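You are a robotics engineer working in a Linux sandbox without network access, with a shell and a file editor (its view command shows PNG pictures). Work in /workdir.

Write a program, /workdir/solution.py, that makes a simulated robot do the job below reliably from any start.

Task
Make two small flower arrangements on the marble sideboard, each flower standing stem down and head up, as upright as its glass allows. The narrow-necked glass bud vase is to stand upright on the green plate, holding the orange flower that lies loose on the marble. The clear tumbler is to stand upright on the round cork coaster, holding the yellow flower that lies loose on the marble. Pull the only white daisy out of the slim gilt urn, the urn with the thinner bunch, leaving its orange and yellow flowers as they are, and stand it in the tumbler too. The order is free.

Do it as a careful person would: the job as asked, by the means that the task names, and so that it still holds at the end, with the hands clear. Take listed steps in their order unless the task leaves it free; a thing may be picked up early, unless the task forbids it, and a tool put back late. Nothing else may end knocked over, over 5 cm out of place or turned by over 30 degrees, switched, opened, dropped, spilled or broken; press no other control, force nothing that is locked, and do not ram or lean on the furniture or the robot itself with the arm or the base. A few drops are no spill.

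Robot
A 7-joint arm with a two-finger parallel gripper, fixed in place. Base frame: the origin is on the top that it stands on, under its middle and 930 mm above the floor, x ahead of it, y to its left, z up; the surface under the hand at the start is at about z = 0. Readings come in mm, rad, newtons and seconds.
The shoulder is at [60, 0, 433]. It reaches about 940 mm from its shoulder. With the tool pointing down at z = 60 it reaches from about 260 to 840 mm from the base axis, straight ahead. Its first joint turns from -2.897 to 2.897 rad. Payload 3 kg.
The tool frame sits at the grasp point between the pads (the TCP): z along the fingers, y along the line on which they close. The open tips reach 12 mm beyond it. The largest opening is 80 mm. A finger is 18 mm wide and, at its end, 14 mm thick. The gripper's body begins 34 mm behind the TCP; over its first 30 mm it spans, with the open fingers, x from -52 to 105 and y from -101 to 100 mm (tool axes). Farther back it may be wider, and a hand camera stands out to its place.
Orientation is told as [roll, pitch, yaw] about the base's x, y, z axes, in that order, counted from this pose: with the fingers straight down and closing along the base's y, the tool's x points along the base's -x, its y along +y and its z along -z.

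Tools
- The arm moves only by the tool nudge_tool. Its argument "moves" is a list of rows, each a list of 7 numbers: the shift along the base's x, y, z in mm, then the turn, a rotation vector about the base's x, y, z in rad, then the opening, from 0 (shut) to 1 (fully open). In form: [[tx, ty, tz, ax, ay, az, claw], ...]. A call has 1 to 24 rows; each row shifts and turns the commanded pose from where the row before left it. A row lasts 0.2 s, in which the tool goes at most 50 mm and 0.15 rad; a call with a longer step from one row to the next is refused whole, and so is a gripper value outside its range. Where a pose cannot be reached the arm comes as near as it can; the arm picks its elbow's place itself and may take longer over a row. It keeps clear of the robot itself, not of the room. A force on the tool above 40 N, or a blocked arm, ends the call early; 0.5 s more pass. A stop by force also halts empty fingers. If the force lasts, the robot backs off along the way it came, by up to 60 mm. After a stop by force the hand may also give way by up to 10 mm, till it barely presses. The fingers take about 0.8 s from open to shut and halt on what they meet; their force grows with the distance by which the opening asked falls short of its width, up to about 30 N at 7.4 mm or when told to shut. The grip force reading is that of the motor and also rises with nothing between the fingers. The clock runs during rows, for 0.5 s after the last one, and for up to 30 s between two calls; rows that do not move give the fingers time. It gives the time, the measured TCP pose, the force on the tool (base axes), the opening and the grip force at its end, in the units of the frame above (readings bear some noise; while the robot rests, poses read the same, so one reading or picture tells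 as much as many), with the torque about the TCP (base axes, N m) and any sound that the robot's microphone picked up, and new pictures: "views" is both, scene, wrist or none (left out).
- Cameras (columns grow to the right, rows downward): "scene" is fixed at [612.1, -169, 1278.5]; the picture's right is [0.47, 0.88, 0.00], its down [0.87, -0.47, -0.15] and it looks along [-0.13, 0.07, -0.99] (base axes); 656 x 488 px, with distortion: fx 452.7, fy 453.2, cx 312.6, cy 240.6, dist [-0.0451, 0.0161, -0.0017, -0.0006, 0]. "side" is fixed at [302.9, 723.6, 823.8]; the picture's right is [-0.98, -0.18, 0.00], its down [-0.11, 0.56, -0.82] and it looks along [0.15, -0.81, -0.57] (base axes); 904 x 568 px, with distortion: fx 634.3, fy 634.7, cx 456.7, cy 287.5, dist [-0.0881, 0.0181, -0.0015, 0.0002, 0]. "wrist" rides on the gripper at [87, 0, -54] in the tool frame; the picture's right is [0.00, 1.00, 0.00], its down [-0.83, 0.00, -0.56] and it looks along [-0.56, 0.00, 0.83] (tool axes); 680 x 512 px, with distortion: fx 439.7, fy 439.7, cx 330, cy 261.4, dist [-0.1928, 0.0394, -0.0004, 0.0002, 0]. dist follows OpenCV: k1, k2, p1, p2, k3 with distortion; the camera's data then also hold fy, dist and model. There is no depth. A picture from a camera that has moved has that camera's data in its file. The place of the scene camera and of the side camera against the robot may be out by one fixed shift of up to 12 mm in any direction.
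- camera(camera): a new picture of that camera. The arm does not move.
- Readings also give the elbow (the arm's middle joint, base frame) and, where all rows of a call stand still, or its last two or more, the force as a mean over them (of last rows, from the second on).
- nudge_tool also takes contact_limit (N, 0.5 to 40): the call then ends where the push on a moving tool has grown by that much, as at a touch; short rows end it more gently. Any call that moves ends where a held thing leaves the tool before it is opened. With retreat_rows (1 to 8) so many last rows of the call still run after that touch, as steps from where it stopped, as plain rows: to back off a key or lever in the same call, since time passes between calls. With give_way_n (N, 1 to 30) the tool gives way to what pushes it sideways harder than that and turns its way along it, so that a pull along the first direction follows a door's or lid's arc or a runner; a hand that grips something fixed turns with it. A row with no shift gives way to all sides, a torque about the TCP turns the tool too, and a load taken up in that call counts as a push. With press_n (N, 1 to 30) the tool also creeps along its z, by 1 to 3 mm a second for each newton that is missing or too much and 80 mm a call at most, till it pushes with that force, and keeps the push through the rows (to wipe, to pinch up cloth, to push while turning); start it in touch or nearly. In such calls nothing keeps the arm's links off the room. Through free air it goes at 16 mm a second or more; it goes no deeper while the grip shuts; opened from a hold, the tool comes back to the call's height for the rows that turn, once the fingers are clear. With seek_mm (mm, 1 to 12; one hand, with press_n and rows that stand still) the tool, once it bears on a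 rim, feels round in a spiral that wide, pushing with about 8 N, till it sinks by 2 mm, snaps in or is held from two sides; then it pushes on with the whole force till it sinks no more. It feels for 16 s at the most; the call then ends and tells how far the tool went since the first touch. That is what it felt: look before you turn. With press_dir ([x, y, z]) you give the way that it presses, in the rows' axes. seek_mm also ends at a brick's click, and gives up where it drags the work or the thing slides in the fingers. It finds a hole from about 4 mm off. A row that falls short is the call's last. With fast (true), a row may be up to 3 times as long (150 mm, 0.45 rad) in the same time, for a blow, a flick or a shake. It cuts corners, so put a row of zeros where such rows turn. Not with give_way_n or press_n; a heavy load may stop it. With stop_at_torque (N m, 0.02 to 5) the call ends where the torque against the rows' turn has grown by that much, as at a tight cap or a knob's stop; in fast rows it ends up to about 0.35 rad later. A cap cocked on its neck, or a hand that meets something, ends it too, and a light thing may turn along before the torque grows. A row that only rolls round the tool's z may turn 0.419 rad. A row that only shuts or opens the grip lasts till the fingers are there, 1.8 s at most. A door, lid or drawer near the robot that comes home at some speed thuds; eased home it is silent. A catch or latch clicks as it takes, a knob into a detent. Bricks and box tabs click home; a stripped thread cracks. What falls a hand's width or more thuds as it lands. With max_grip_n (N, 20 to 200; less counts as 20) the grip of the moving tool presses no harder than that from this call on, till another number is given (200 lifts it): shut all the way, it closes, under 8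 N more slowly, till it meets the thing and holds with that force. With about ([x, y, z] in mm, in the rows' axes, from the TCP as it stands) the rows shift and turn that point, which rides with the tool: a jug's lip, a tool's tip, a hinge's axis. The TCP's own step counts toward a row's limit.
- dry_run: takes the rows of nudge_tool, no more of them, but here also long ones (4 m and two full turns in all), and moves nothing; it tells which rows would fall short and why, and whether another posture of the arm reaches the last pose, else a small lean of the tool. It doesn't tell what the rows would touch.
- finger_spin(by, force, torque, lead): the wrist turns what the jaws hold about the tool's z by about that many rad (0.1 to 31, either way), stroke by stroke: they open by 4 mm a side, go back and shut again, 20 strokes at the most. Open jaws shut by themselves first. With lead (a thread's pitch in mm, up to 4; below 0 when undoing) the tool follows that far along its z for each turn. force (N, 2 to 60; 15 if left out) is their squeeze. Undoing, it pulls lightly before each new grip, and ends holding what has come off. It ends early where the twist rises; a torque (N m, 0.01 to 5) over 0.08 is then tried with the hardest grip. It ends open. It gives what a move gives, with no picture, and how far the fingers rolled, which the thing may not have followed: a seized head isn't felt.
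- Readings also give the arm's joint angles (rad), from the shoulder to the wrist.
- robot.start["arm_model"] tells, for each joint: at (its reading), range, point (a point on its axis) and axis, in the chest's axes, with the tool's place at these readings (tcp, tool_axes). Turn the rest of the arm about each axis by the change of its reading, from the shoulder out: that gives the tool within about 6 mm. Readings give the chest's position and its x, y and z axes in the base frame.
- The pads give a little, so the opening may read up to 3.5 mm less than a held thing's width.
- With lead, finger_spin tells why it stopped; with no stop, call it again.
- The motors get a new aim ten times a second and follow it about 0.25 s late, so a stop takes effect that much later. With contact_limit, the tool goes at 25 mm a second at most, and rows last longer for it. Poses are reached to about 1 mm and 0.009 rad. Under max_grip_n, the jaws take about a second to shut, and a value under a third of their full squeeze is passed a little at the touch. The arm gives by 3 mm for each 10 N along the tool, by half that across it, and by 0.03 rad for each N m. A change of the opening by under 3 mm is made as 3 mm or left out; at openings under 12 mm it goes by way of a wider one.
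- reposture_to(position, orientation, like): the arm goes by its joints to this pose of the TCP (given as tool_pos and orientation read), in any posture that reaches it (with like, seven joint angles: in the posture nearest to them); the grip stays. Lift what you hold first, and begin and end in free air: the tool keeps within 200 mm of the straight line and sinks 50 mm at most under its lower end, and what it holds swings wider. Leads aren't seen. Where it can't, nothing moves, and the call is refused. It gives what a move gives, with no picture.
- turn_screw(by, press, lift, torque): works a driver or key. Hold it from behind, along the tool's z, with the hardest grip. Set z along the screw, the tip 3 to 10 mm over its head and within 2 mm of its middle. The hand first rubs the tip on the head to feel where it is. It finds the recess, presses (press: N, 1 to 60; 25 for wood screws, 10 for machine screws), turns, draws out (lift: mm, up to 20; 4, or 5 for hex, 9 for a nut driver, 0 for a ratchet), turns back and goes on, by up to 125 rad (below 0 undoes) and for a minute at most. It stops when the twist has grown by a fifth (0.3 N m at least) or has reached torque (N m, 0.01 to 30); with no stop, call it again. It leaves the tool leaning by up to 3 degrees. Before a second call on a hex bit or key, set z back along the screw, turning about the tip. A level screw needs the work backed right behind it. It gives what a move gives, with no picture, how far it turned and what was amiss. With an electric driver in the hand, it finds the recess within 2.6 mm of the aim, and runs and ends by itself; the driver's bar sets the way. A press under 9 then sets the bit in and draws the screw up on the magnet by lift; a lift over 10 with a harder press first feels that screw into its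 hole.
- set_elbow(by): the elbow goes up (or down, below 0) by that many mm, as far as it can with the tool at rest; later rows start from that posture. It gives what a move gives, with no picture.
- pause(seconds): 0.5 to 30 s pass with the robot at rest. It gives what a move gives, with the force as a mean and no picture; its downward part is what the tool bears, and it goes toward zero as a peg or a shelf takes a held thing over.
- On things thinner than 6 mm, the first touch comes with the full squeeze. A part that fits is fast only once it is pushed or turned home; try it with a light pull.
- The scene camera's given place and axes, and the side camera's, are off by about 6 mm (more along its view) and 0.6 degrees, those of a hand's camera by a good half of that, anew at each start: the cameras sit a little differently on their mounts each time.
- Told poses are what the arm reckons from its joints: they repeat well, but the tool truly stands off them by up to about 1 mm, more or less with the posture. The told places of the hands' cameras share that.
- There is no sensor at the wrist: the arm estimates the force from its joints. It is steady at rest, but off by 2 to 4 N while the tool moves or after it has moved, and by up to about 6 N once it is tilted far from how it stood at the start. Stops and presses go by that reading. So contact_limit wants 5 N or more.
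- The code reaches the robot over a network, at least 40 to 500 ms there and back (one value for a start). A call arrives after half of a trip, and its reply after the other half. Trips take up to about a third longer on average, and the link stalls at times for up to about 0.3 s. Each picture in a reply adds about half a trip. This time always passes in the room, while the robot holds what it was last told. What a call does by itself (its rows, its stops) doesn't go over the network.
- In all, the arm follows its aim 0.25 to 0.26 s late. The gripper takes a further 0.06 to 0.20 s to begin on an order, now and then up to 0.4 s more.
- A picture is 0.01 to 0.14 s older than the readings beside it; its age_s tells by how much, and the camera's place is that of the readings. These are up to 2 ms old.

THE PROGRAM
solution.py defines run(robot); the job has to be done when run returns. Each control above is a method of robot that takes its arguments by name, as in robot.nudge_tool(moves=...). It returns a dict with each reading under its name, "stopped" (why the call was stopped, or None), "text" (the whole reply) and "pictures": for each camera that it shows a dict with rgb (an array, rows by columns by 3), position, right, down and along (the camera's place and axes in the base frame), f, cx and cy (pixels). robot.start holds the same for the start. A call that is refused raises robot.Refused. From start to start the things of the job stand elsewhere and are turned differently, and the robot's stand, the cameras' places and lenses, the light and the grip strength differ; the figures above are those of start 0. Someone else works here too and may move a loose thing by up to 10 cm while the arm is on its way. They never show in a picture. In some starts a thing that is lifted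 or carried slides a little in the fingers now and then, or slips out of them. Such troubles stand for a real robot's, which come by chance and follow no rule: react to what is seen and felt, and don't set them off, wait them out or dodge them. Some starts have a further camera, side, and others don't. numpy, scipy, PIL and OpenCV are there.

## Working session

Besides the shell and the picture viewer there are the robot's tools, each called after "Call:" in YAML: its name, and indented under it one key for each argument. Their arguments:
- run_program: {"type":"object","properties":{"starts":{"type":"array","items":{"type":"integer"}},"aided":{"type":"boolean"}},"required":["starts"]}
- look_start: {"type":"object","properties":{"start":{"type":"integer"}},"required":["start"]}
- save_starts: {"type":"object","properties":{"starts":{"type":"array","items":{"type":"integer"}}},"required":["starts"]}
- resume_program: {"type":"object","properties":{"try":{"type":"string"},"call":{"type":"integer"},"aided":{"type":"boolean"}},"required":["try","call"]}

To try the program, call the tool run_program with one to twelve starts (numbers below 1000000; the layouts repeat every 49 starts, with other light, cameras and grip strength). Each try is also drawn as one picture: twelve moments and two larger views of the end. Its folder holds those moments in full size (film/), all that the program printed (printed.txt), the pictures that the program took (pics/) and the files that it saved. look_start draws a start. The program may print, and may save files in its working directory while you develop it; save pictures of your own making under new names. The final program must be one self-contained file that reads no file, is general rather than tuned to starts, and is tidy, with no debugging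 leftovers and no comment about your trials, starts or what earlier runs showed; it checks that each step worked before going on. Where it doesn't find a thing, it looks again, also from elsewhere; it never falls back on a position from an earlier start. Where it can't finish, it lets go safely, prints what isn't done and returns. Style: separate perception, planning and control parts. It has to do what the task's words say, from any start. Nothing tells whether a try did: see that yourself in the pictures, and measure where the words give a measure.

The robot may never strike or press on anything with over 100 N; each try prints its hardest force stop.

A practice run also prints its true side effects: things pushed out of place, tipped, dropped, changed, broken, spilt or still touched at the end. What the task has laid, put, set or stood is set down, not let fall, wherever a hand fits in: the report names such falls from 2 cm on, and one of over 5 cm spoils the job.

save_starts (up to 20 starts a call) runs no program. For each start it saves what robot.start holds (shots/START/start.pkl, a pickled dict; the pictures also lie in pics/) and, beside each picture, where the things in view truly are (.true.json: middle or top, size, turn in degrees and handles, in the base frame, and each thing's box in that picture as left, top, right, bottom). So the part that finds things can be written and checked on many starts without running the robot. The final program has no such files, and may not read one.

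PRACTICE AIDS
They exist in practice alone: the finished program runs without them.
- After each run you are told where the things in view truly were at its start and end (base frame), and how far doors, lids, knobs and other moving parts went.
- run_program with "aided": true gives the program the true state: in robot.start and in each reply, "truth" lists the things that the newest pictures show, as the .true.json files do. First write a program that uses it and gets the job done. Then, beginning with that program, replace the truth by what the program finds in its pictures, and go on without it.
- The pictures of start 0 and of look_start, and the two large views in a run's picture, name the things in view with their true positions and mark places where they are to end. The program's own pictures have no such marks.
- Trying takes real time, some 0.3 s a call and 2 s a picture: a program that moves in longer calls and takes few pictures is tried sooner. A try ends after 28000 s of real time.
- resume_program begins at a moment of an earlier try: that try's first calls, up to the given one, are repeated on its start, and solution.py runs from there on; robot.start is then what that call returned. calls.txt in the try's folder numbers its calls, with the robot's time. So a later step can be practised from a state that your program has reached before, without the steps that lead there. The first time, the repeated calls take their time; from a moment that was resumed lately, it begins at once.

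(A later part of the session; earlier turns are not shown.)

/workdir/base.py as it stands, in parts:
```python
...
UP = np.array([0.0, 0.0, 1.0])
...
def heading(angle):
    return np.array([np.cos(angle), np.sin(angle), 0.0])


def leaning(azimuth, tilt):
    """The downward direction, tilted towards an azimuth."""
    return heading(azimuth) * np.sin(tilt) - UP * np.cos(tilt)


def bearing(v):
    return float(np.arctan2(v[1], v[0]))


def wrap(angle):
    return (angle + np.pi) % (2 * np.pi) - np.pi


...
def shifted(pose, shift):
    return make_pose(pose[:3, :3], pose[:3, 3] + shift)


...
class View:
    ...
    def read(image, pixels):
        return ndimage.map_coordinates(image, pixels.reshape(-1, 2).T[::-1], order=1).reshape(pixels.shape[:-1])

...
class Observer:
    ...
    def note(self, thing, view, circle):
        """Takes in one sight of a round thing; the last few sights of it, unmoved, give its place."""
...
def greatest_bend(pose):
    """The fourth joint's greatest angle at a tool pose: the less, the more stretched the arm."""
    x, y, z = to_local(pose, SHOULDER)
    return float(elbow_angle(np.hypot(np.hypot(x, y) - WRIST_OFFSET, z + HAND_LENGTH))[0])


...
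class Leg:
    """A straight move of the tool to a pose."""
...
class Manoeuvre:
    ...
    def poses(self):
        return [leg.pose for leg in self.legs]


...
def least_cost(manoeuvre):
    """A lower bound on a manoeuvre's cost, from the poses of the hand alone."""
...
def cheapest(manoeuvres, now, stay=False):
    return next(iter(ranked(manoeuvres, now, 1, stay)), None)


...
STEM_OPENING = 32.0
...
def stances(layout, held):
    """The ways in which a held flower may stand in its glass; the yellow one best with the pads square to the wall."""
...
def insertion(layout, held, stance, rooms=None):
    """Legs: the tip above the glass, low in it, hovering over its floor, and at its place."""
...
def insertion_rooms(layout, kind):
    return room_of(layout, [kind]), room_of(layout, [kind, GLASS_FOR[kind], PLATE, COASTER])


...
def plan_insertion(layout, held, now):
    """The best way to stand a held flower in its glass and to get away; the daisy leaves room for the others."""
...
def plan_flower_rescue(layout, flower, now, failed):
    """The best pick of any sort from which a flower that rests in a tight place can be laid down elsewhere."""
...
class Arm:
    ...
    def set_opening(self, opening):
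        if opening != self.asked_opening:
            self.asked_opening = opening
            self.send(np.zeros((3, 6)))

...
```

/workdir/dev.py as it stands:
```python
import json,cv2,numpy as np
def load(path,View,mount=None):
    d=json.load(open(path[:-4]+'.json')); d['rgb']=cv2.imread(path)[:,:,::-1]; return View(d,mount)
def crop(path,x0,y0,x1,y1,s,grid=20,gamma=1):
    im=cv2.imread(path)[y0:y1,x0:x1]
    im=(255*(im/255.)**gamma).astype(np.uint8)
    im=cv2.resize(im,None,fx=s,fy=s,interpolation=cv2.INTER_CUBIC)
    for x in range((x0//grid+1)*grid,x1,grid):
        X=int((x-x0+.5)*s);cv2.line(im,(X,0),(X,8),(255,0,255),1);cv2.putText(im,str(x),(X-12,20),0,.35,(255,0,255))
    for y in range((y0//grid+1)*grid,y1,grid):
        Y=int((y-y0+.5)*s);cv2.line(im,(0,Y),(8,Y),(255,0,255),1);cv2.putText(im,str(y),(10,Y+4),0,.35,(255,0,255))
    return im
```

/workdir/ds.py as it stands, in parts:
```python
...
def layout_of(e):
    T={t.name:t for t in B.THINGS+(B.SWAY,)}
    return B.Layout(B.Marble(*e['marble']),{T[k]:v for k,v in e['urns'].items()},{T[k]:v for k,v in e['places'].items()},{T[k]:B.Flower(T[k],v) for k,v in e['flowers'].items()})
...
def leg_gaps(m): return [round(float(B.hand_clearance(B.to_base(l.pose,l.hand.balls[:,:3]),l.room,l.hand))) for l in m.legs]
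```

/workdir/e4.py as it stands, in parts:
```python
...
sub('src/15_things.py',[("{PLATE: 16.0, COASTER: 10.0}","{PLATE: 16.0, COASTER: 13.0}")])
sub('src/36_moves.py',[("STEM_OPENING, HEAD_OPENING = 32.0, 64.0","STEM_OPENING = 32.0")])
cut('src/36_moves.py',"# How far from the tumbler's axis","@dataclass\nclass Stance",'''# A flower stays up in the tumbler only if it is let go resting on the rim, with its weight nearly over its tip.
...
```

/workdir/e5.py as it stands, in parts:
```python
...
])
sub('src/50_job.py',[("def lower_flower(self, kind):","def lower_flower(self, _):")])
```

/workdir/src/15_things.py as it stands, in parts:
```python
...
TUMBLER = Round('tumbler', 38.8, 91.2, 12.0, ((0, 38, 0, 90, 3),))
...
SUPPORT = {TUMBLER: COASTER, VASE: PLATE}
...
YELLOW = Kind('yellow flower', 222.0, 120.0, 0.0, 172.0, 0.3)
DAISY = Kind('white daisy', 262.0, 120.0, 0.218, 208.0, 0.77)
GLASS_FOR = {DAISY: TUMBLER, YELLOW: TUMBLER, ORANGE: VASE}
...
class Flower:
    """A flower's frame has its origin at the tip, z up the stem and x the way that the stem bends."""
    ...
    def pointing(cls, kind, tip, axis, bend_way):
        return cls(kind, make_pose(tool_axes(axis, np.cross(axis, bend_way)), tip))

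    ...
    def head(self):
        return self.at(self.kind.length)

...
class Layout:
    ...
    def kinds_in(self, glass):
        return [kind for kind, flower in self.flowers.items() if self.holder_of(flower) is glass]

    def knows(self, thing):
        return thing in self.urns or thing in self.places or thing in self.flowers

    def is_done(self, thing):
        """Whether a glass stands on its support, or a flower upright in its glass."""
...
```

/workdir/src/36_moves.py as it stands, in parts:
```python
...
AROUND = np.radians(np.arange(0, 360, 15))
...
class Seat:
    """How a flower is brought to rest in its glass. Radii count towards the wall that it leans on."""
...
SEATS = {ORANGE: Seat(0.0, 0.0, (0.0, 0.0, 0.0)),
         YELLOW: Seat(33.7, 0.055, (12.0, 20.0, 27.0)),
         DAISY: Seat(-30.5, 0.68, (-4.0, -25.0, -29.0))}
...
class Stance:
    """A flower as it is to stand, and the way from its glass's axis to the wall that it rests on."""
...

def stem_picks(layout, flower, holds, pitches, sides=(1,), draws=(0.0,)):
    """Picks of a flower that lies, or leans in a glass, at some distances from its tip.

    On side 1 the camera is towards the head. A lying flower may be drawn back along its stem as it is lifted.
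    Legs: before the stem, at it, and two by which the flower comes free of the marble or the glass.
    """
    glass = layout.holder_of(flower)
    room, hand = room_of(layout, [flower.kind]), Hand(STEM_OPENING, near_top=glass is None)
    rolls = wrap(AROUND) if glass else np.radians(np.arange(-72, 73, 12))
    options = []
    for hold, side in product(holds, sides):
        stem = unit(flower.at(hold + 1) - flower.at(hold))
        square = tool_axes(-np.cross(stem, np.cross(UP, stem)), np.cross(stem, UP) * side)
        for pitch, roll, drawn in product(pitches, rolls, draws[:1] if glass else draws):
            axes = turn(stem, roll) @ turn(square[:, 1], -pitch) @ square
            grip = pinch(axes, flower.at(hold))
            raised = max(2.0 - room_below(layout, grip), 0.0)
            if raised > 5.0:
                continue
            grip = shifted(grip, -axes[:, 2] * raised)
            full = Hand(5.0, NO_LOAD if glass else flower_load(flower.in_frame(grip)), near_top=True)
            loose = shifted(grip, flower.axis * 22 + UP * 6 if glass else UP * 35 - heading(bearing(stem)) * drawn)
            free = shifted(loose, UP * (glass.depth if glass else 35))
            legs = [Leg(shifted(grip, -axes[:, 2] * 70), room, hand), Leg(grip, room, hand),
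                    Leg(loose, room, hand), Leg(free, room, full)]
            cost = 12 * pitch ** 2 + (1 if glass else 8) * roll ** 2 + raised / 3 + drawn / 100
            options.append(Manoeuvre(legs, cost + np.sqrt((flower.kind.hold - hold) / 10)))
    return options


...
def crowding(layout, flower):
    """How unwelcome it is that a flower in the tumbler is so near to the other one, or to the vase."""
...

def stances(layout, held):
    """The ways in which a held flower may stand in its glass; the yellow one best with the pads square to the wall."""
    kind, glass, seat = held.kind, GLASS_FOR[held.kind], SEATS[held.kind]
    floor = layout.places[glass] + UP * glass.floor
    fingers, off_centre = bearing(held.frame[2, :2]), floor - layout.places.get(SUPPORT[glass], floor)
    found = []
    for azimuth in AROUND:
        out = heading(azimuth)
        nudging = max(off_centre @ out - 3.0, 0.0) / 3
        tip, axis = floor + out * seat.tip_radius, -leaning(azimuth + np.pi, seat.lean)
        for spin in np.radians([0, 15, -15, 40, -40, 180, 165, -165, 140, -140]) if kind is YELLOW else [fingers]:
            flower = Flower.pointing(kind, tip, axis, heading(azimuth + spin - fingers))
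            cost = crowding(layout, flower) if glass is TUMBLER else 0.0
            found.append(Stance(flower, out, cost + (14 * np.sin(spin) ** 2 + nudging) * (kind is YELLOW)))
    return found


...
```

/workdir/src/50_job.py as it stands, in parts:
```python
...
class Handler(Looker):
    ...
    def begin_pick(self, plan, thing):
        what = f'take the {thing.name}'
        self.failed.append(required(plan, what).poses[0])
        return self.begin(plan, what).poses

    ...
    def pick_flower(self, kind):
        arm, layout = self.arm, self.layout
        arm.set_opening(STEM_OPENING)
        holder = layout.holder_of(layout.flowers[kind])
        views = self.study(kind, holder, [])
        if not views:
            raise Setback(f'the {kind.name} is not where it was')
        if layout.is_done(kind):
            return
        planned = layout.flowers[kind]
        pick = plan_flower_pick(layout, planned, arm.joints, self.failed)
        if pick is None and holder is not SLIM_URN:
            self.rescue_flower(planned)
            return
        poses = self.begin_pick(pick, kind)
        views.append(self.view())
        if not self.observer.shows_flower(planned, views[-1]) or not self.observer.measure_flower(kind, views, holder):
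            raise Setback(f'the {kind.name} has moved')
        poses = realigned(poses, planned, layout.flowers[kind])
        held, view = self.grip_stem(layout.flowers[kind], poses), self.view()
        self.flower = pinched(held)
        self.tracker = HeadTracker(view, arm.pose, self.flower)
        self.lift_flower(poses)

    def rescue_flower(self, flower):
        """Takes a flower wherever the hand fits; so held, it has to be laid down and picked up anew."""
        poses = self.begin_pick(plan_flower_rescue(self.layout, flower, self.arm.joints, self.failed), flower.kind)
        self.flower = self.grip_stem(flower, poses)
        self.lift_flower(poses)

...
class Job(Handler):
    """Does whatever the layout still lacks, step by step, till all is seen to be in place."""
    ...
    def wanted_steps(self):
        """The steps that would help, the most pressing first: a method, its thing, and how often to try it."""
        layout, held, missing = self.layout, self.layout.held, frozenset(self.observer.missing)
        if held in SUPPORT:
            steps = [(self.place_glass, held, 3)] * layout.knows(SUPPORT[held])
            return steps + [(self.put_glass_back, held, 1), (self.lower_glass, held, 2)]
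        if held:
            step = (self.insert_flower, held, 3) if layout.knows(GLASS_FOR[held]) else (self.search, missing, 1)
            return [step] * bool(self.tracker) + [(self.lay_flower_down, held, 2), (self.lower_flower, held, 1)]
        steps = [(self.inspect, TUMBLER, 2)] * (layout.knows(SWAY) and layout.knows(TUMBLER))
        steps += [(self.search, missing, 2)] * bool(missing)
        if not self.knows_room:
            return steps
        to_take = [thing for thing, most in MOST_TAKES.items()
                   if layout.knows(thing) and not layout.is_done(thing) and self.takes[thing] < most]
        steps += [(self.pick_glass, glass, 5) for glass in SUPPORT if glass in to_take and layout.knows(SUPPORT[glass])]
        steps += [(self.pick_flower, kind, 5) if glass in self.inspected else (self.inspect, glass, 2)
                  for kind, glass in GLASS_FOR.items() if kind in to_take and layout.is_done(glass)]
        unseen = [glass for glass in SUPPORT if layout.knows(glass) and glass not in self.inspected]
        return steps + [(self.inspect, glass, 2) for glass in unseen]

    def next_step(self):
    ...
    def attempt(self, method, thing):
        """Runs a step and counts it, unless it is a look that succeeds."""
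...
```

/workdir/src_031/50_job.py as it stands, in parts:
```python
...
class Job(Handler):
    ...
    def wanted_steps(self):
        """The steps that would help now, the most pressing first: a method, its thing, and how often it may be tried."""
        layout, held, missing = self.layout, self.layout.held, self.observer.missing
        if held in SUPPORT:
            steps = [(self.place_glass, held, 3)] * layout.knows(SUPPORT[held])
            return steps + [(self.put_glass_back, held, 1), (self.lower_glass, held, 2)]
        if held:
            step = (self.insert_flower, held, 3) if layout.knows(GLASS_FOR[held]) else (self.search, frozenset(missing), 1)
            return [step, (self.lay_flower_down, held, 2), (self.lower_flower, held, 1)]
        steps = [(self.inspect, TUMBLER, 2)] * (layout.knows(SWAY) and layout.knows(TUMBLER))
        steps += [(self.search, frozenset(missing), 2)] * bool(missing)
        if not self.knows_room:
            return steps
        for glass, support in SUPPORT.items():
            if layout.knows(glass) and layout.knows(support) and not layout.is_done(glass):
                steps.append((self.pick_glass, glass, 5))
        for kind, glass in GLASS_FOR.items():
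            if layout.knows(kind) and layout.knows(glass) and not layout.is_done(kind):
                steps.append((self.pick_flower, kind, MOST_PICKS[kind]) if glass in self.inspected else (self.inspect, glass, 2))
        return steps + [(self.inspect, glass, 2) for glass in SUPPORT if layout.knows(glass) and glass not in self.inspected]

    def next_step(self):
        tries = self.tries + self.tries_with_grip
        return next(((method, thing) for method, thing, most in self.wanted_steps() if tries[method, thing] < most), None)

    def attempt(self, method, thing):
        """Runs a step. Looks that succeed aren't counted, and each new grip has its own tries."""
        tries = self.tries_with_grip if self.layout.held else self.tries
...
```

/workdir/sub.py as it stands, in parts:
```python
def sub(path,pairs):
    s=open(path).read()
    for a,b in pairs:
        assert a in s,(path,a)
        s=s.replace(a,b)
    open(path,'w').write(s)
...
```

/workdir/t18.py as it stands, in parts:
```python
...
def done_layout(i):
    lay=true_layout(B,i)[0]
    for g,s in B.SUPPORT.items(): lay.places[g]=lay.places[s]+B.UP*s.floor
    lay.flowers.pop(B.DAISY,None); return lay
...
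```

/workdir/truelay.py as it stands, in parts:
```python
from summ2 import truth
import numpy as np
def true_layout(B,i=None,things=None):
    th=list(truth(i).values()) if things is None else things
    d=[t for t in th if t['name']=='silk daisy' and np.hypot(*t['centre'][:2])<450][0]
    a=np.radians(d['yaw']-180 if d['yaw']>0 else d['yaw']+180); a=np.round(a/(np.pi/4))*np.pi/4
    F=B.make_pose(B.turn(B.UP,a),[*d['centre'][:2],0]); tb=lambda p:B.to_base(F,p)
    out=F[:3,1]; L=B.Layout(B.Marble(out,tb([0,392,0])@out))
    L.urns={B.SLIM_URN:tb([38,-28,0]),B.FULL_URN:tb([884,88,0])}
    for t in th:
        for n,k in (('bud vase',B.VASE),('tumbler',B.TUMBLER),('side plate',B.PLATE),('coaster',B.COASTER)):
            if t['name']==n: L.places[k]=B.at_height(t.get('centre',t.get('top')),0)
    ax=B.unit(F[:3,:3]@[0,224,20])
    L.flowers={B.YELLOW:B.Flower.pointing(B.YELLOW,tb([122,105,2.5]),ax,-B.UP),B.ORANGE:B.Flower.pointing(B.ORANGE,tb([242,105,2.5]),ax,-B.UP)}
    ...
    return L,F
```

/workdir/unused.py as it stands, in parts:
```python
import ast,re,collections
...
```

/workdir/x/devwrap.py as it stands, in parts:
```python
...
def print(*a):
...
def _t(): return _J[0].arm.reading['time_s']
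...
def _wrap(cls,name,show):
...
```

```bash
cd /workdir && cat > t90.py <<'EOF'
from ds import *
L=lg.read('runs/064_start161')
for e in L:
    if e['held']=='white daisy' and 'follow_flower<approach' in e['label'] and int(e['label'].split()[0]) in (39,73,88,89,90,104,105,106):
        lay=layout_of(e); held=B.Flower(B.DAISY,e['flower']); lay.held=B.DAISY
        print(e['label'],'frame'); print(np.round(held.frame,2).tolist())
        rooms=B.insertion_rooms(lay,B.DAISY)
        for st in B.stances(lay,held):
            m=B.insertion(lay,held,st,rooms)
            lc=B.least_cost(m); r=B.cheapest([m],e['joints'])
            print('  ',round(np.degrees(B.bearing(st.out))),round(st.cost,1),round(lc,1),leg_gaps(m),r and round(r.cost,1),'tool z',m.poses[-1][:3,2].round(2).tolist(), 'bend',round(min(B.greatest_bend(p) for p in m.poses),2))
        break
for e in L:
    if e['held']=='white daisy' and e['flower'] is not None: print(e['label'],np.round(e['flower'][2,:3],2).tolist(), round(np.degrees(B.bearing(e['flower'][2,:2]))))
EOF
python3 t90.py
```

```text
73 follow_flower<approach_glass frame
[[0.16, 0.17, 0.97, -203.3], [-0.93, -0.31, 0.21, -24.66], [0.34, -0.94, 0.11, -25.44], [0.0, 0.0, 0.0, 1.0]]
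   0 0.3 inf [30, -15, -20, -21] None tool z [0.33, -0.94, -0.13] bend 1.7
   15 0.9 inf [22, -25, -30, -31] None tool z [0.56, -0.82, -0.13] bend 1.8
   30 1.8 inf [13, -32, -36, -37] None tool z [0.75, -0.65, -0.13] bend 1.94
   45 3.0 inf [6, -33, -38, -39] None tool z [0.89, -0.43, -0.13] bend 2.04
   60 5.8 inf [3, -39, -46, -46] None tool z [0.97, -0.18, -0.13] bend 2.06
   75 11.2 inf [3, -38, -43, -43] None tool z [0.99, 0.08, -0.13] bend 1.98
   90 17.4 inf [-3, -30, -33, -33] None tool z [0.94, 0.33, -0.13] bend 1.82
   105 9.8 inf [2, -20, -22, -22] None tool z [0.82, 0.56, -0.13] bend 1.56
   120 3.1 inf [8, -9, -11, -11] None tool z [0.65, 0.75, -0.13] bend 1.17
   135 0.4 inf [16, 2, 0, -1] None tool z [0.43, 0.89, -0.13] bend 0.47
   150 0.0 inf [26, 11, 9, 9] None tool z [0.18, 0.97, -0.13] bend 0.47
   165 0.0 inf [30, 20, 18, 17] None tool z [-0.08, 0.99, -0.13] bend 0.47
   180 0.0 inf [31, 28, 25, 24] None tool z [-0.33, 0.94, -0.13] bend 0.47
   -165 0.0 inf [30, 34, 31, 30] None tool z [-0.56, 0.82, -0.13] bend 0.47
   -150 0.0 inf [29, 39, 35, 34] None tool z [-0.75, 0.65, -0.13] bend 0.47
   -135 1.1 inf [29, 42, 38, 37] None tool z [-0.89, 0.43, -0.13] bend 0.47
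   -120 4.3 inf [27, 43, 39, 38] None tool z [-0.97, 0.18, -0.13] bend 0.47
   -105 11.0 inf [7, 43, 39, 38] None tool z [-0.99, -0.08, -0.13] bend 0.47
   -90 18.7 inf [0, 41, 37, 36] None tool z [-0.94, -0.33, -0.13] bend 0.47
   -75 9.7 inf [-9, 21, 27, 30] None tool z [-0.82, -0.56, -0.13] bend 0.47
   -60 3.7 inf [-16, 19, 22, 21] None tool z [-0.65, -0.75, -0.13] bend 0.47
   -45 0.9 inf [1, 17, 13, 12] None tool z [-0.43, -0.89, -0.13] bend 1.13
   -30 0.0 inf [7, 7, 2, 1] None tool z [-0.18, -0.97, -0.13] bend 1.41
   -15 0.0 inf [30, -4, -9, -10] None tool z [0.08, -0.99, -0.13] bend 1.59
24 follow_flower<approach_glass [0.73, 0.2, -0.66] 15
25 look<locate [0.73, 0.2, -0.66] 15
26 follow_flower<approach_glass [0.73, 0.2, -0.66] 15
27 follow_flower<approach_glass [0.73, 0.2, -0.66] 15
28 follow_flower<steer [0.73, 0.2, -0.66] 15
29 follow_flower<steer [0.73, 0.2, -0.66] 15
30 follow_flower<seat_flower [0.73, 0.2, -0.66] 15
71 follow_flower<approach_glass [0.34, -0.94, 0.11] -70
72 look<locate [0.34, -0.94, 0.11] -70
73 follow_flower<approach_glass [0.34, -0.94, 0.11] -70
74 follow_flower<approach_glass [0.34, -0.94, 0.1] -70
75 look<locate [0.34, -0.94, 0.11] -70
76 follow_flower<approach_glass [0.34, -0.94, 0.11] -70
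77 follow_flower<approach_glass [0.34, -0.93, 0.11] -70
78 look<locate [0.34, -0.93, 0.11] -70
79 follow_flower<approach_glass [0.34, -0.93, 0.11] -70
86 follow_flower<approach_glass [0.02, -1.0, -0.0] -89
87 look<locate [0.02, -1.0, -0.0] -89
88 follow_flower<approach_glass [0.02, -1.0, -0.0] -89
89 follow_flower<approach_glass [0.02, -1.0, -0.0] -89
90 look<locate [0.02, -1.0, -0.0] -89
91 follow_flower<approach_glass [0.02, -1.0, -0.0] -89
92 follow_flower<approach_glass [0.02, -1.0, -0.0] -89
93 look<locate [0.02, -1.0, -0.0] -89
94 follow_flower<approach_glass [0.02, -1.0, -0.0] -89
101 follow_flower<approach_glass [-0.03, -1.0, 0.0] -92
102 look<locate [-0.03, -1.0, 0.0] -92
103 follow_flower<approach_glass [-0.03, -1.0, 0.0] -92
104 follow_flower<approach_glass [-0.03, -1.0, 0.0] -92
105 look<locate [-0.03, -1.0, 0.0] -92
106 follow_flower<approach_glass [-0.03, -1.0, 0.0] -92
107 follow_flower<approach_glass [-0.03, -1.0, 0.0] -92
108 look<locate [-0.03, -1.0, 0.0] -92
109 follow_flower<approach_glass [-0.03, -1.0, 0.0] -92
116 follow_flower<approach_glass [-0.05, -1.0, 0.01] -93
117 look<locate [-0.05, -1.0, 0.01] -93
118 follow_flower<approach_glass [-0.05, -1.0, 0.01] -93
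119 follow_flower<approach_glass [-0.05, -1.0, 0.01] -93
120 look<locate [-0.05, -1.0, 0.01] -93
121 follow_flower<approach_glass [-0.05, -1.0, 0.01] -93
122 follow_flower<approach_glass [-0.05, -1.0, 0.01] -93
123 look<locate [-0.05, -1.0, 0.01] -93
124 follow_flower<approach_glass [-0.05, -1.0, 0.01] -93
131 follow_flower<approach_glass [-0.07, -1.0, 0.01] -94
132 look<locate [-0.07, -1.0, 0.01] -94
133 follow_flower<approach_glass [-0.07, -1.0, 0.01] -94
134 follow_flower<approach_glass [-0.07, -1.0, 0.01] -94
135 look<locate [-0.07, -1.0, 0.01] -94
136 follow_flower<approach_glass [-0.07, -1.0, 0.01] -94
137 follow_flower<approach_glass [-0.07, -1.0, 0.01] -94
138 look<locate [-0.07, -1.0, 0.01] -94
139 follow_flower<approach_glass [-0.07, -1.0, 0.01] -94
```

```bash
cd /workdir && cp -r src src_064 && python3 - <<'EOF'
from sub import sub
sub('src/36_moves.py',[
("YELLOW: Seat(33.7, 0.055, (12.0, 20.0, 27.0))","YELLOW: Seat(36.0, 0.055, (12.0, 20.0, 27.0))"),
('''def stem_picks(layout, flower, holds, pitches, sides=(1,), draws=(0.0,)):
    """Picks of a flower that lies, or leans in a glass, at some distances from its tip.

    On side 1 the camera is towards the head. A lying flower may be drawn back along its stem as it is lifted.
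''','''def ways_free(flower, glass, draws):
    """Ways by which a flower comes free: two shifts and their cost.

    It best leaves a glass along its own stem, which may lie under another. A lying one may be drawn back as it rises.
    """
    if glass is None:
        return [(UP * 35 - heading(bearing(flower.upper_axis)) * drawn, UP * 35, drawn / 100) for drawn in draws]
    to_rim = flower.axis * glass.depth / flower.axis[2]
    return [(to_rim * part + UP * 5, UP * (25 + glass.depth * (1 - part)), 5 * (1 - part)) for part in (1.0, 0.6, 0.2)]


def stem_picks(layout, flower, holds, pitches, sides=(1,), draws=(0.0,)):
    """Picks of a flower that lies, or leans in a glass, at some distances from its tip.

    On side 1 the camera is towards the head.
'''),
("for pitch, roll, drawn in product(pitches, rolls, draws[:1] if glass else draws):","for pitch, roll, (loosen, lift, cost) in product(pitches, rolls, ways_free(flower, glass, draws)):"),
('''            loose = shifted(grip, flower.axis * 22 + UP * 6 if glass else UP * 35 - heading(bearing(stem)) * drawn)
            free = shifted(loose, UP * (glass.depth if glass else 35))
            legs = [Leg(shifted(grip, -axes[:, 2] * 70), room, hand), Leg(grip, room, hand),
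                    Leg(loose, room, hand), Leg(free, room, full)]
            cost = 12 * pitch ** 2 + (1 if glass else 8) * roll ** 2 + raised / 3 + drawn / 100
''','''            legs = [Leg(shifted(grip, -axes[:, 2] * 70), room, hand), Leg(grip, room, hand),
                    Leg(shifted(grip, loosen), room, hand), Leg(shifted(grip, loosen + lift), room, full)]
            cost += 12 * pitch ** 2 + (1 if glass else 8) * roll ** 2 + raised / 3
'''),
('''def stances(layout, held):
    """The ways in which a held flower may stand in its glass; the yellow one best with the pads square to the wall."""
    kind, glass, seat = held.kind, GLASS_FOR[held.kind], SEATS[held.kind]
    floor = layout.places[glass] + UP * glass.floor
    fingers, off_centre = bearing(held.frame[2, :2]), floor - layout.places.get(SUPPORT[glass], floor)
    found = []
    for azimuth in AROUND:
        out = heading(azimuth)
        nudging = max(off_centre @ out - 3.0, 0.0) / 3
        tip, axis = floor + out * seat.tip_radius, -leaning(azimuth + np.pi, seat.lean)
        for spin in np.radians([0, 15, -15, 40, -40, 180, 165, -165, 140, -140]) if kind is YELLOW else [fingers]:
            flower = Flower.pointing(kind, tip, axis, heading(azimuth + spin - fingers))
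            cost = crowding(layout, flower) if glass is TUMBLER else 0.0
            found.append(Stance(flower, out, cost + (14 * np.sin(spin) ** 2 + nudging) * (kind is YELLOW)))
    return found
''','''def stem_rolls(held):
    """How far a held flower may be rolled about its stem in its glass, with the cost of each.

    The yellow one best has the pads square to the wall. A daisy that is held from its side may be left to roll itself.
    """
    fingers = bearing(held.frame[2, :2])
    if held.kind is YELLOW:
        spins = np.radians([0, 15, -15, 40, -40, 180, 165, -165, 140, -140])
        return [(spin - fingers, 14 * np.sin(spin) ** 2) for spin in spins]
    most = abs(fingers) if held.kind is DAISY else 0.0
    return [(-roll * np.sign(fingers), 4 * roll) for roll in np.arange(0.0, most + 0.01, 0.5)]


def stances(layout, held):
    """The ways in which a held flower may stand in its glass."""
    kind, glass, seat = held.kind, GLASS_FOR[held.kind], SEATS[held.kind]
    floor = layout.places[glass] + UP * glass.floor
    off_centre, found = floor - layout.places.get(SUPPORT[glass], floor), []
    for azimuth, (roll, cost) in product(AROUND, stem_rolls(held)):
        out = heading(azimuth)
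        tip, axis = floor + out * seat.tip_radius, -leaning(azimuth + np.pi, seat.lean)
        flower = Flower.pointing(kind, tip, axis, heading(azimuth + roll))
        nudging = max(off_centre @ out - 3.0, 0.0) / 3 if kind is YELLOW else 0.0
        found.append(Stance(flower, out, cost + nudging + (crowding(layout, flower) if glass is TUMBLER else 0.0)))
    return found
'''),
])
EOF
./build.sh && python3 unused.py; cat t18.py; cat x/rescue.py; cat x/slip.py
```

```text
once: ['numpy']
{100: 266, 120: 0, 125: 0, 130: 0, 135: 0, 140: 0} 2761
from ds import *
import sys
L=lg.read('runs/027_start0'); HD=B.Flower(B.DAISY,[e for e in L if e['held']=='white daisy' and e['flower'] is not None][2]['flower'])
now=[e for e in L if e['held']=='white daisy'][2]['joints']
def done_layout(i):
    lay=true_layout(B,i)[0]
    for g,s in B.SUPPORT.items(): lay.places[g]=lay.places[s]+B.UP*s.floor
    lay.flowers.pop(B.DAISY,None); return lay
if __name__=='__main__':
  for i in eval(sys.argv[1]):
    lay=done_layout(i); c=lay.places[B.TUMBLER]; a0=B.bearing(c); t=time.time(); D=lambda v: np.degrees(B.wrap(B.bearing(v)-a0))
    p=B.plan_insertion(lay,HD,now); s=f'{i} r {np.hypot(*c[:2]):.0f} t {time.time()-t:.1f} '
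    if p:
        s+='D %.1f az %.0f '%(p.cost,D(p.note.out)); lay.flowers[B.DAISY]=p.note.flower
        k=B.plan_flower_pick(lay,lay.flowers[B.YELLOW],now); s+='pick %s '%(k and round(k.cost,1)); lay.flowers.pop(B.YELLOW)
        q=B.plan_insertion(lay,B.Flower(B.YELLOW,B.AS_PICKED),p.joints)
        if q:
            s+='Y %.1f az %.0f fing %.0f '%(q.cost,D(q.note.out),np.degrees(B.wrap(B.bearing(q.poses[-1][:3,2])-B.bearing(q.note.out)))); lay.flowers[B.YELLOW]=q.note.flower
        else: s+='Y NONE '
        k=B.plan_flower_pick(lay,lay.flowers[B.ORANGE],now); s+='pick %s '%(k and round(k.cost,1)); lay.flowers.pop(B.ORANGE)
        o=B.plan_insertion(lay,B.Flower(B.ORANGE,B.AS_PICKED),now); s+='O %s'%(o and round(o.cost,1))
    else: s+='D NONE'
    print(s,flush=True)


# force the rescue path once for each lying marigold, with a chosen side
_plan=plan_flower_pick; _forced=Counter(); _picks=stem_picks
def plan_flower_pick(layout,flower,now,failed=()):
    if sys._getframe(1).f_code.co_name=='pick_flower' and flower.kind is not DAISY and not _forced[flower.kind]:
        _forced[flower.kind]+=1; return None
    return _plan(layout,flower,now,failed)
def stem_picks(layout,flower,holds,pitches,sides=(1,),draws=(0.0,)):
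    if len(sides)>1:
        k=int(abs(flower.tip[0])*10)
        holds=holds[k%3:k%3+2]; sides=((1,),(-1,))[k//3%2]; draws=((0.,),(60.,))[k//6%2]; print('# rescue',holds,sides,draws)
    return _picks(layout,flower,holds,pitches,sides,draws)

# induced loss of a held thing, to exercise the recovery paths
class _Slippy:
    def __init__(s,robot,plan): s.r=robot; s.start=robot.start; s.Refused=robot.Refused; s.plan=dict(plan); s.n=Counter()
    def due(s):
        j=_J[0]; h=j and j.layout.held
        if not h or h not in s.plan: return False
        s.n[h]+=1
        return s.n[h]==s.plan[h]
    def lose(s):
        print('# LOSE',_J[0].layout.held.name,'at',_J[0].arm.pose[:3,3])
        s.r.nudge_tool(moves=[[0.]*6+[0.55]]*6,views='none'); r=dict(s.r.nudge_tool(moves=[[0.]*7]*5,views='none')); r['stopped']='the held thing left the tool'; return r
    def nudge_tool(s,moves,**k):
        if np.abs(np.array(moves)[:,:6]).max()>0 and s.due():
            s.r.nudge_tool(moves=moves[:max(1,len(moves)//2)] if len(moves)>8 else moves,**k); return s.lose()
        return s.r.nudge_tool(moves=moves,**k)
    def reposture_to(s,**k):
        r=s.r.reposture_to(**k)
        return s.lose() if s.due() else r
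_run=run
def run(robot):
    k=int(abs(robot.start['pictures']['scene']['position'][0])*10)
    plans=[{TUMBLER:1,YELLOW:1,DAISY:5},{VASE:2,ORANGE:2,DAISY:2},{TUMBLER:2,YELLOW:4,ORANGE:7},{VASE:1,DAISY:8,YELLOW:7}]
    print('# plan',k%4,{t.name:n for t,n in plans[k%4].items()})
    _run(_Slippy(robot,plans[k%4]))
```

```bash
cd /workdir && cat > t91.py <<'EOF'
from t18 import *
L=lg.read('runs/064_start161')
F=[e for e in L if e['label'].startswith('88 ')][0]['flower']
M=np.diag([1,-1,1,1.])
held=[B.Flower(B.DAISY,F),B.Flower(B.DAISY,M@F@M)]
for i in eval(sys.argv[1]):
    lay=done_layout(i); s=f'{i} '
    for with_y in (0,1):
        if with_y:
            p=B.plan_insertion(lay,HD,now); lay.flowers[B.DAISY]=p.note.flower; lay.flowers.pop(B.YELLOW)
            q=B.plan_insertion(lay,B.Flower(B.YELLOW,B.AS_PICKED),now); lay.flowers[B.YELLOW]=q.note.flower; lay.flowers.pop(B.DAISY)
        for h in held:
            t=time.time(); p=B.plan_insertion(lay,h,now)
            s+=' | NONE' if not p else ' | c %.1f roll %.0f t %.0f'%(p.cost,np.degrees(B.wrap(B.bearing(p.note.flower.frame[:3,1])-np.pi/2-B.bearing(p.note.out))),time.time()-t)
    print(s,flush=True)
EOF
(python3 t91.py "range(0,49,4)" > o1.txt &  python3 t91.py "range(2,49,4)" > o2.txt; wait); cat o1.txt o2.txt
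```

```text
0  | c 4.3 roll 29 t 5 | c 6.1 roll -29 t 8 | c 13.9 roll 29 t 1 | NONE
4  | c 5.9 roll 0 t 5 | c 5.7 roll 0 t 5 | NONE | c 2.9 roll 0 t 1
8  | c 5.7 roll 57 t 13 | c 1.6 roll 0 t 2 | NONE | c 3.5 roll 0 t 0
12  | c 3.5 roll 29 t 5 | c 1.5 roll 0 t 6 | c 9.2 roll 29 t 1 | c 3.6 roll -29 t 0
16  | c 6.3 roll 0 t 16 | c 2.0 roll 0 t 3 | NONE | c 4.8 roll 0 t 0
20  | c 2.9 roll 0 t 2 | c 1.5 roll 0 t 2 | c 13.8 roll 29 t 0 | c 11.8 roll 0 t 1
24  | c 6.4 roll 29 t 4 | c 6.4 roll -29 t 8 | c 13.9 roll 29 t 1 | c 15.3 roll -29 t 1
28  | c 5.0 roll 29 t 3 | c 4.1 roll 0 t 5 | c 13.7 roll 29 t 0 | c 13.2 roll -29 t 1
32  | c 4.0 roll 29 t 3 | c 6.0 roll 0 t 8 | c 13.5 roll 29 t 1 | NONE
36  | c 3.2 roll 0 t 1 | c 1.4 roll 0 t 2 | c 16.3 roll 29 t 0 | NONE
40  | c 3.7 roll 0 t 2 | c 4.3 roll 0 t 3 | NONE | c 5.4 roll 0 t 1
44  | c 3.6 roll 29 t 1 | c 4.2 roll -29 t 5 | c 13.8 roll 29 t 0 | c 24.0 roll -29 t 0
48  | c 4.1 roll 0 t 1 | c 3.1 roll 0 t 1 | c 7.2 roll 0 t 0 | c 7.9 roll -29 t 0
2  | c 2.9 roll 0 t 2 | c 2.7 roll 0 t 2 | c 8.7 roll 0 t 0 | c 20.6 roll -29 t 0
6  | c 3.5 roll 29 t 1 | c 1.4 roll 0 t 1 | c 14.2 roll 29 t 0 | c 3.6 roll -29 t 1
10  | c 6.2 roll 57 t 10 | c 2.6 roll 0 t 3 | c 17.4 roll 29 t 0 | c 9.8 roll 0 t 0
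14  | c 3.9 roll 29 t 2 | c 4.1 roll -29 t 7 | c 14.1 roll 29 t 0 | c 14.1 roll -29 t 0
18  | c 3.5 roll 0 t 2 | c 2.5 roll 0 t 1 | c 14.2 roll 29 t 0 | c 16.5 roll -29 t 1
22  | c 5.9 roll 29 t 13 | c 4.5 roll 0 t 10 | c 4.0 roll 29 t 1 | c 1.4 roll 0 t 1
26  | c 2.0 roll 0 t 1 | c 1.3 roll 0 t 1 | c 3.8 roll 0 t 0 | NONE
30  | c 3.8 roll 29 t 2 | c 5.6 roll -29 t 6 | c 13.8 roll 29 t 1 | c 24.1 roll -29 t 0
34  | c 6.6 roll 29 t 7 | c 4.9 roll 0 t 4 | c 13.1 roll 0 t 1 | c 1.7 roll 0 t 1
38  | c 2.0 roll 0 t 1 | c 1.3 roll 0 t 2 | NONE | c 5.0 roll 0 t 1
42  | c 8.0 roll 29 t 4 | c 6.0 roll 0 t 3 | c 12.5 roll 29 t 1 | c 11.2 roll -29 t 1
46  | c 3.9 roll 29 t 2 | c 3.1 roll 0 t 3 | c 13.7 roll 29 t 1 | c 15.1 roll -29 t 1
```

```bash
cd /workdir && python3 - <<'EOF'
from sub import sub
sub('src/50_job.py',[
('''            self.rescue_flower(planned)
''','''            self.rescue_flower(kind)
'''),
('''    def rescue_flower(self, flower):
        """Takes a flower wherever the hand fits; so held, it has to be laid down and picked up anew."""
        poses = self.begin_pick(plan_flower_rescue(self.layout, flower, self.arm.joints, self.failed), flower.kind)
''','''    def rescue_flower(self, kind):
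        """Takes a flower wherever the hand fits; so held, it has to be laid down and picked up anew."""
        self.arm.set_opening(STEM_OPENING)
        flower = self.layout.flowers[kind]
        poses = self.begin_pick(plan_flower_rescue(self.layout, flower, self.arm.joints, self.failed), kind)
'''),
('''        steps += [(self.pick_flower, kind, 5) if glass in self.inspected else (self.inspect, glass, 2)
                  for kind, glass in GLASS_FOR.items() if kind in to_take and layout.is_done(glass)]
        unseen = [glass for glass in SUPPORT if layout.knows(glass) and glass not in self.inspected]
        return steps + [(self.inspect, glass, 2) for glass in unseen]
''','''        for kind, glass in GLASS_FOR.items():
            if kind in to_take and layout.is_done(glass):
                steps += self.steps_to_take(kind) if glass in self.inspected else [(self.inspect, glass, 2)]
        unseen = [glass for glass in SUPPORT if layout.knows(glass) and glass not in self.inspected]
        return steps + [(self.inspect, glass, 2) for glass in unseen]

    def steps_to_take(self, kind):
        """The steps to take a flower; the yellow one makes room for a daisy that has twice failed to get in."""
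        crowded = kind is DAISY and self.takes[DAISY] > 1 and self.layout.kinds_in(TUMBLER) == [YELLOW]
        return [(self.rescue_flower, YELLOW, 1)] * crowded + [(self.pick_flower, kind, 5)]
'''),
])
EOF
cat > x/redo.py <<'EOF'


# after the job: pull the daisy out, lay it down, and let the job mend that
def run(robot):
    j=Job(robot)
    try:
        j.run()
        print('# REDO'); j.attempt(j.inspect,TUMBLER); j.attempt(j.rescue_flower,DAISY)
        j.takes.clear(); j.takes[DAISY]=int(abs(robot.start['pictures']['scene']['position'][0])*10)%2; print('# takes',j.takes[DAISY])
        j.takes[DAISY]+=1
        j.run()
    except Exception: print(traceback.format_exc())
    finally: print('END t',_t()); pickle.dump(_log,open('log.pkl','wb'))
_wrap(Handler,'approach_glass',lambda s,r,kind: print('      stance',kind.name,'roll',round(np.degrees(wrap(bearing(r.flower.frame[:3,1])-np.pi/2-bearing(r.out))))))
EOF
./build.sh x/redo.py && python3 unused.py && cat sumr.sh
```

```text
once: ['numpy']
{100: 268, 120: 0, 125: 0, 130: 0, 135: 0, 140: 0} 2769
#!/bin/sh
# summary of one run number
python3 t16.py "runs/$1_*" | awk '{print $1,$5,"D"$7$8,"Y"$11$12,"O",$15}' | tr '\n' ';'; echo
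grep -H "Setback\|Not done\|Trace" runs/$1_*/dev.txt | sed 's/runs.//; s/.dev.txt//' | cut -c1-150 | uniq -c
grep -H CHANGED runs/$1_*/dev.txt | python3 -c "
import sys,re,numpy as np
for l in sys.stdin:
    n=[float(x) for x in re.findall(r'-?\d+\.?\d*',l.split('CHANGED')[1])]
    a,b=np.array(n[:3]),np.array(n[3:6]); d=np.hypot(*(a-b)[:2])
    if d>7: print(l[5:17],l.split('CHANGED')[1].strip(),round(d),'reach',round(np.hypot(b[0]-60,b[1])))
"
```

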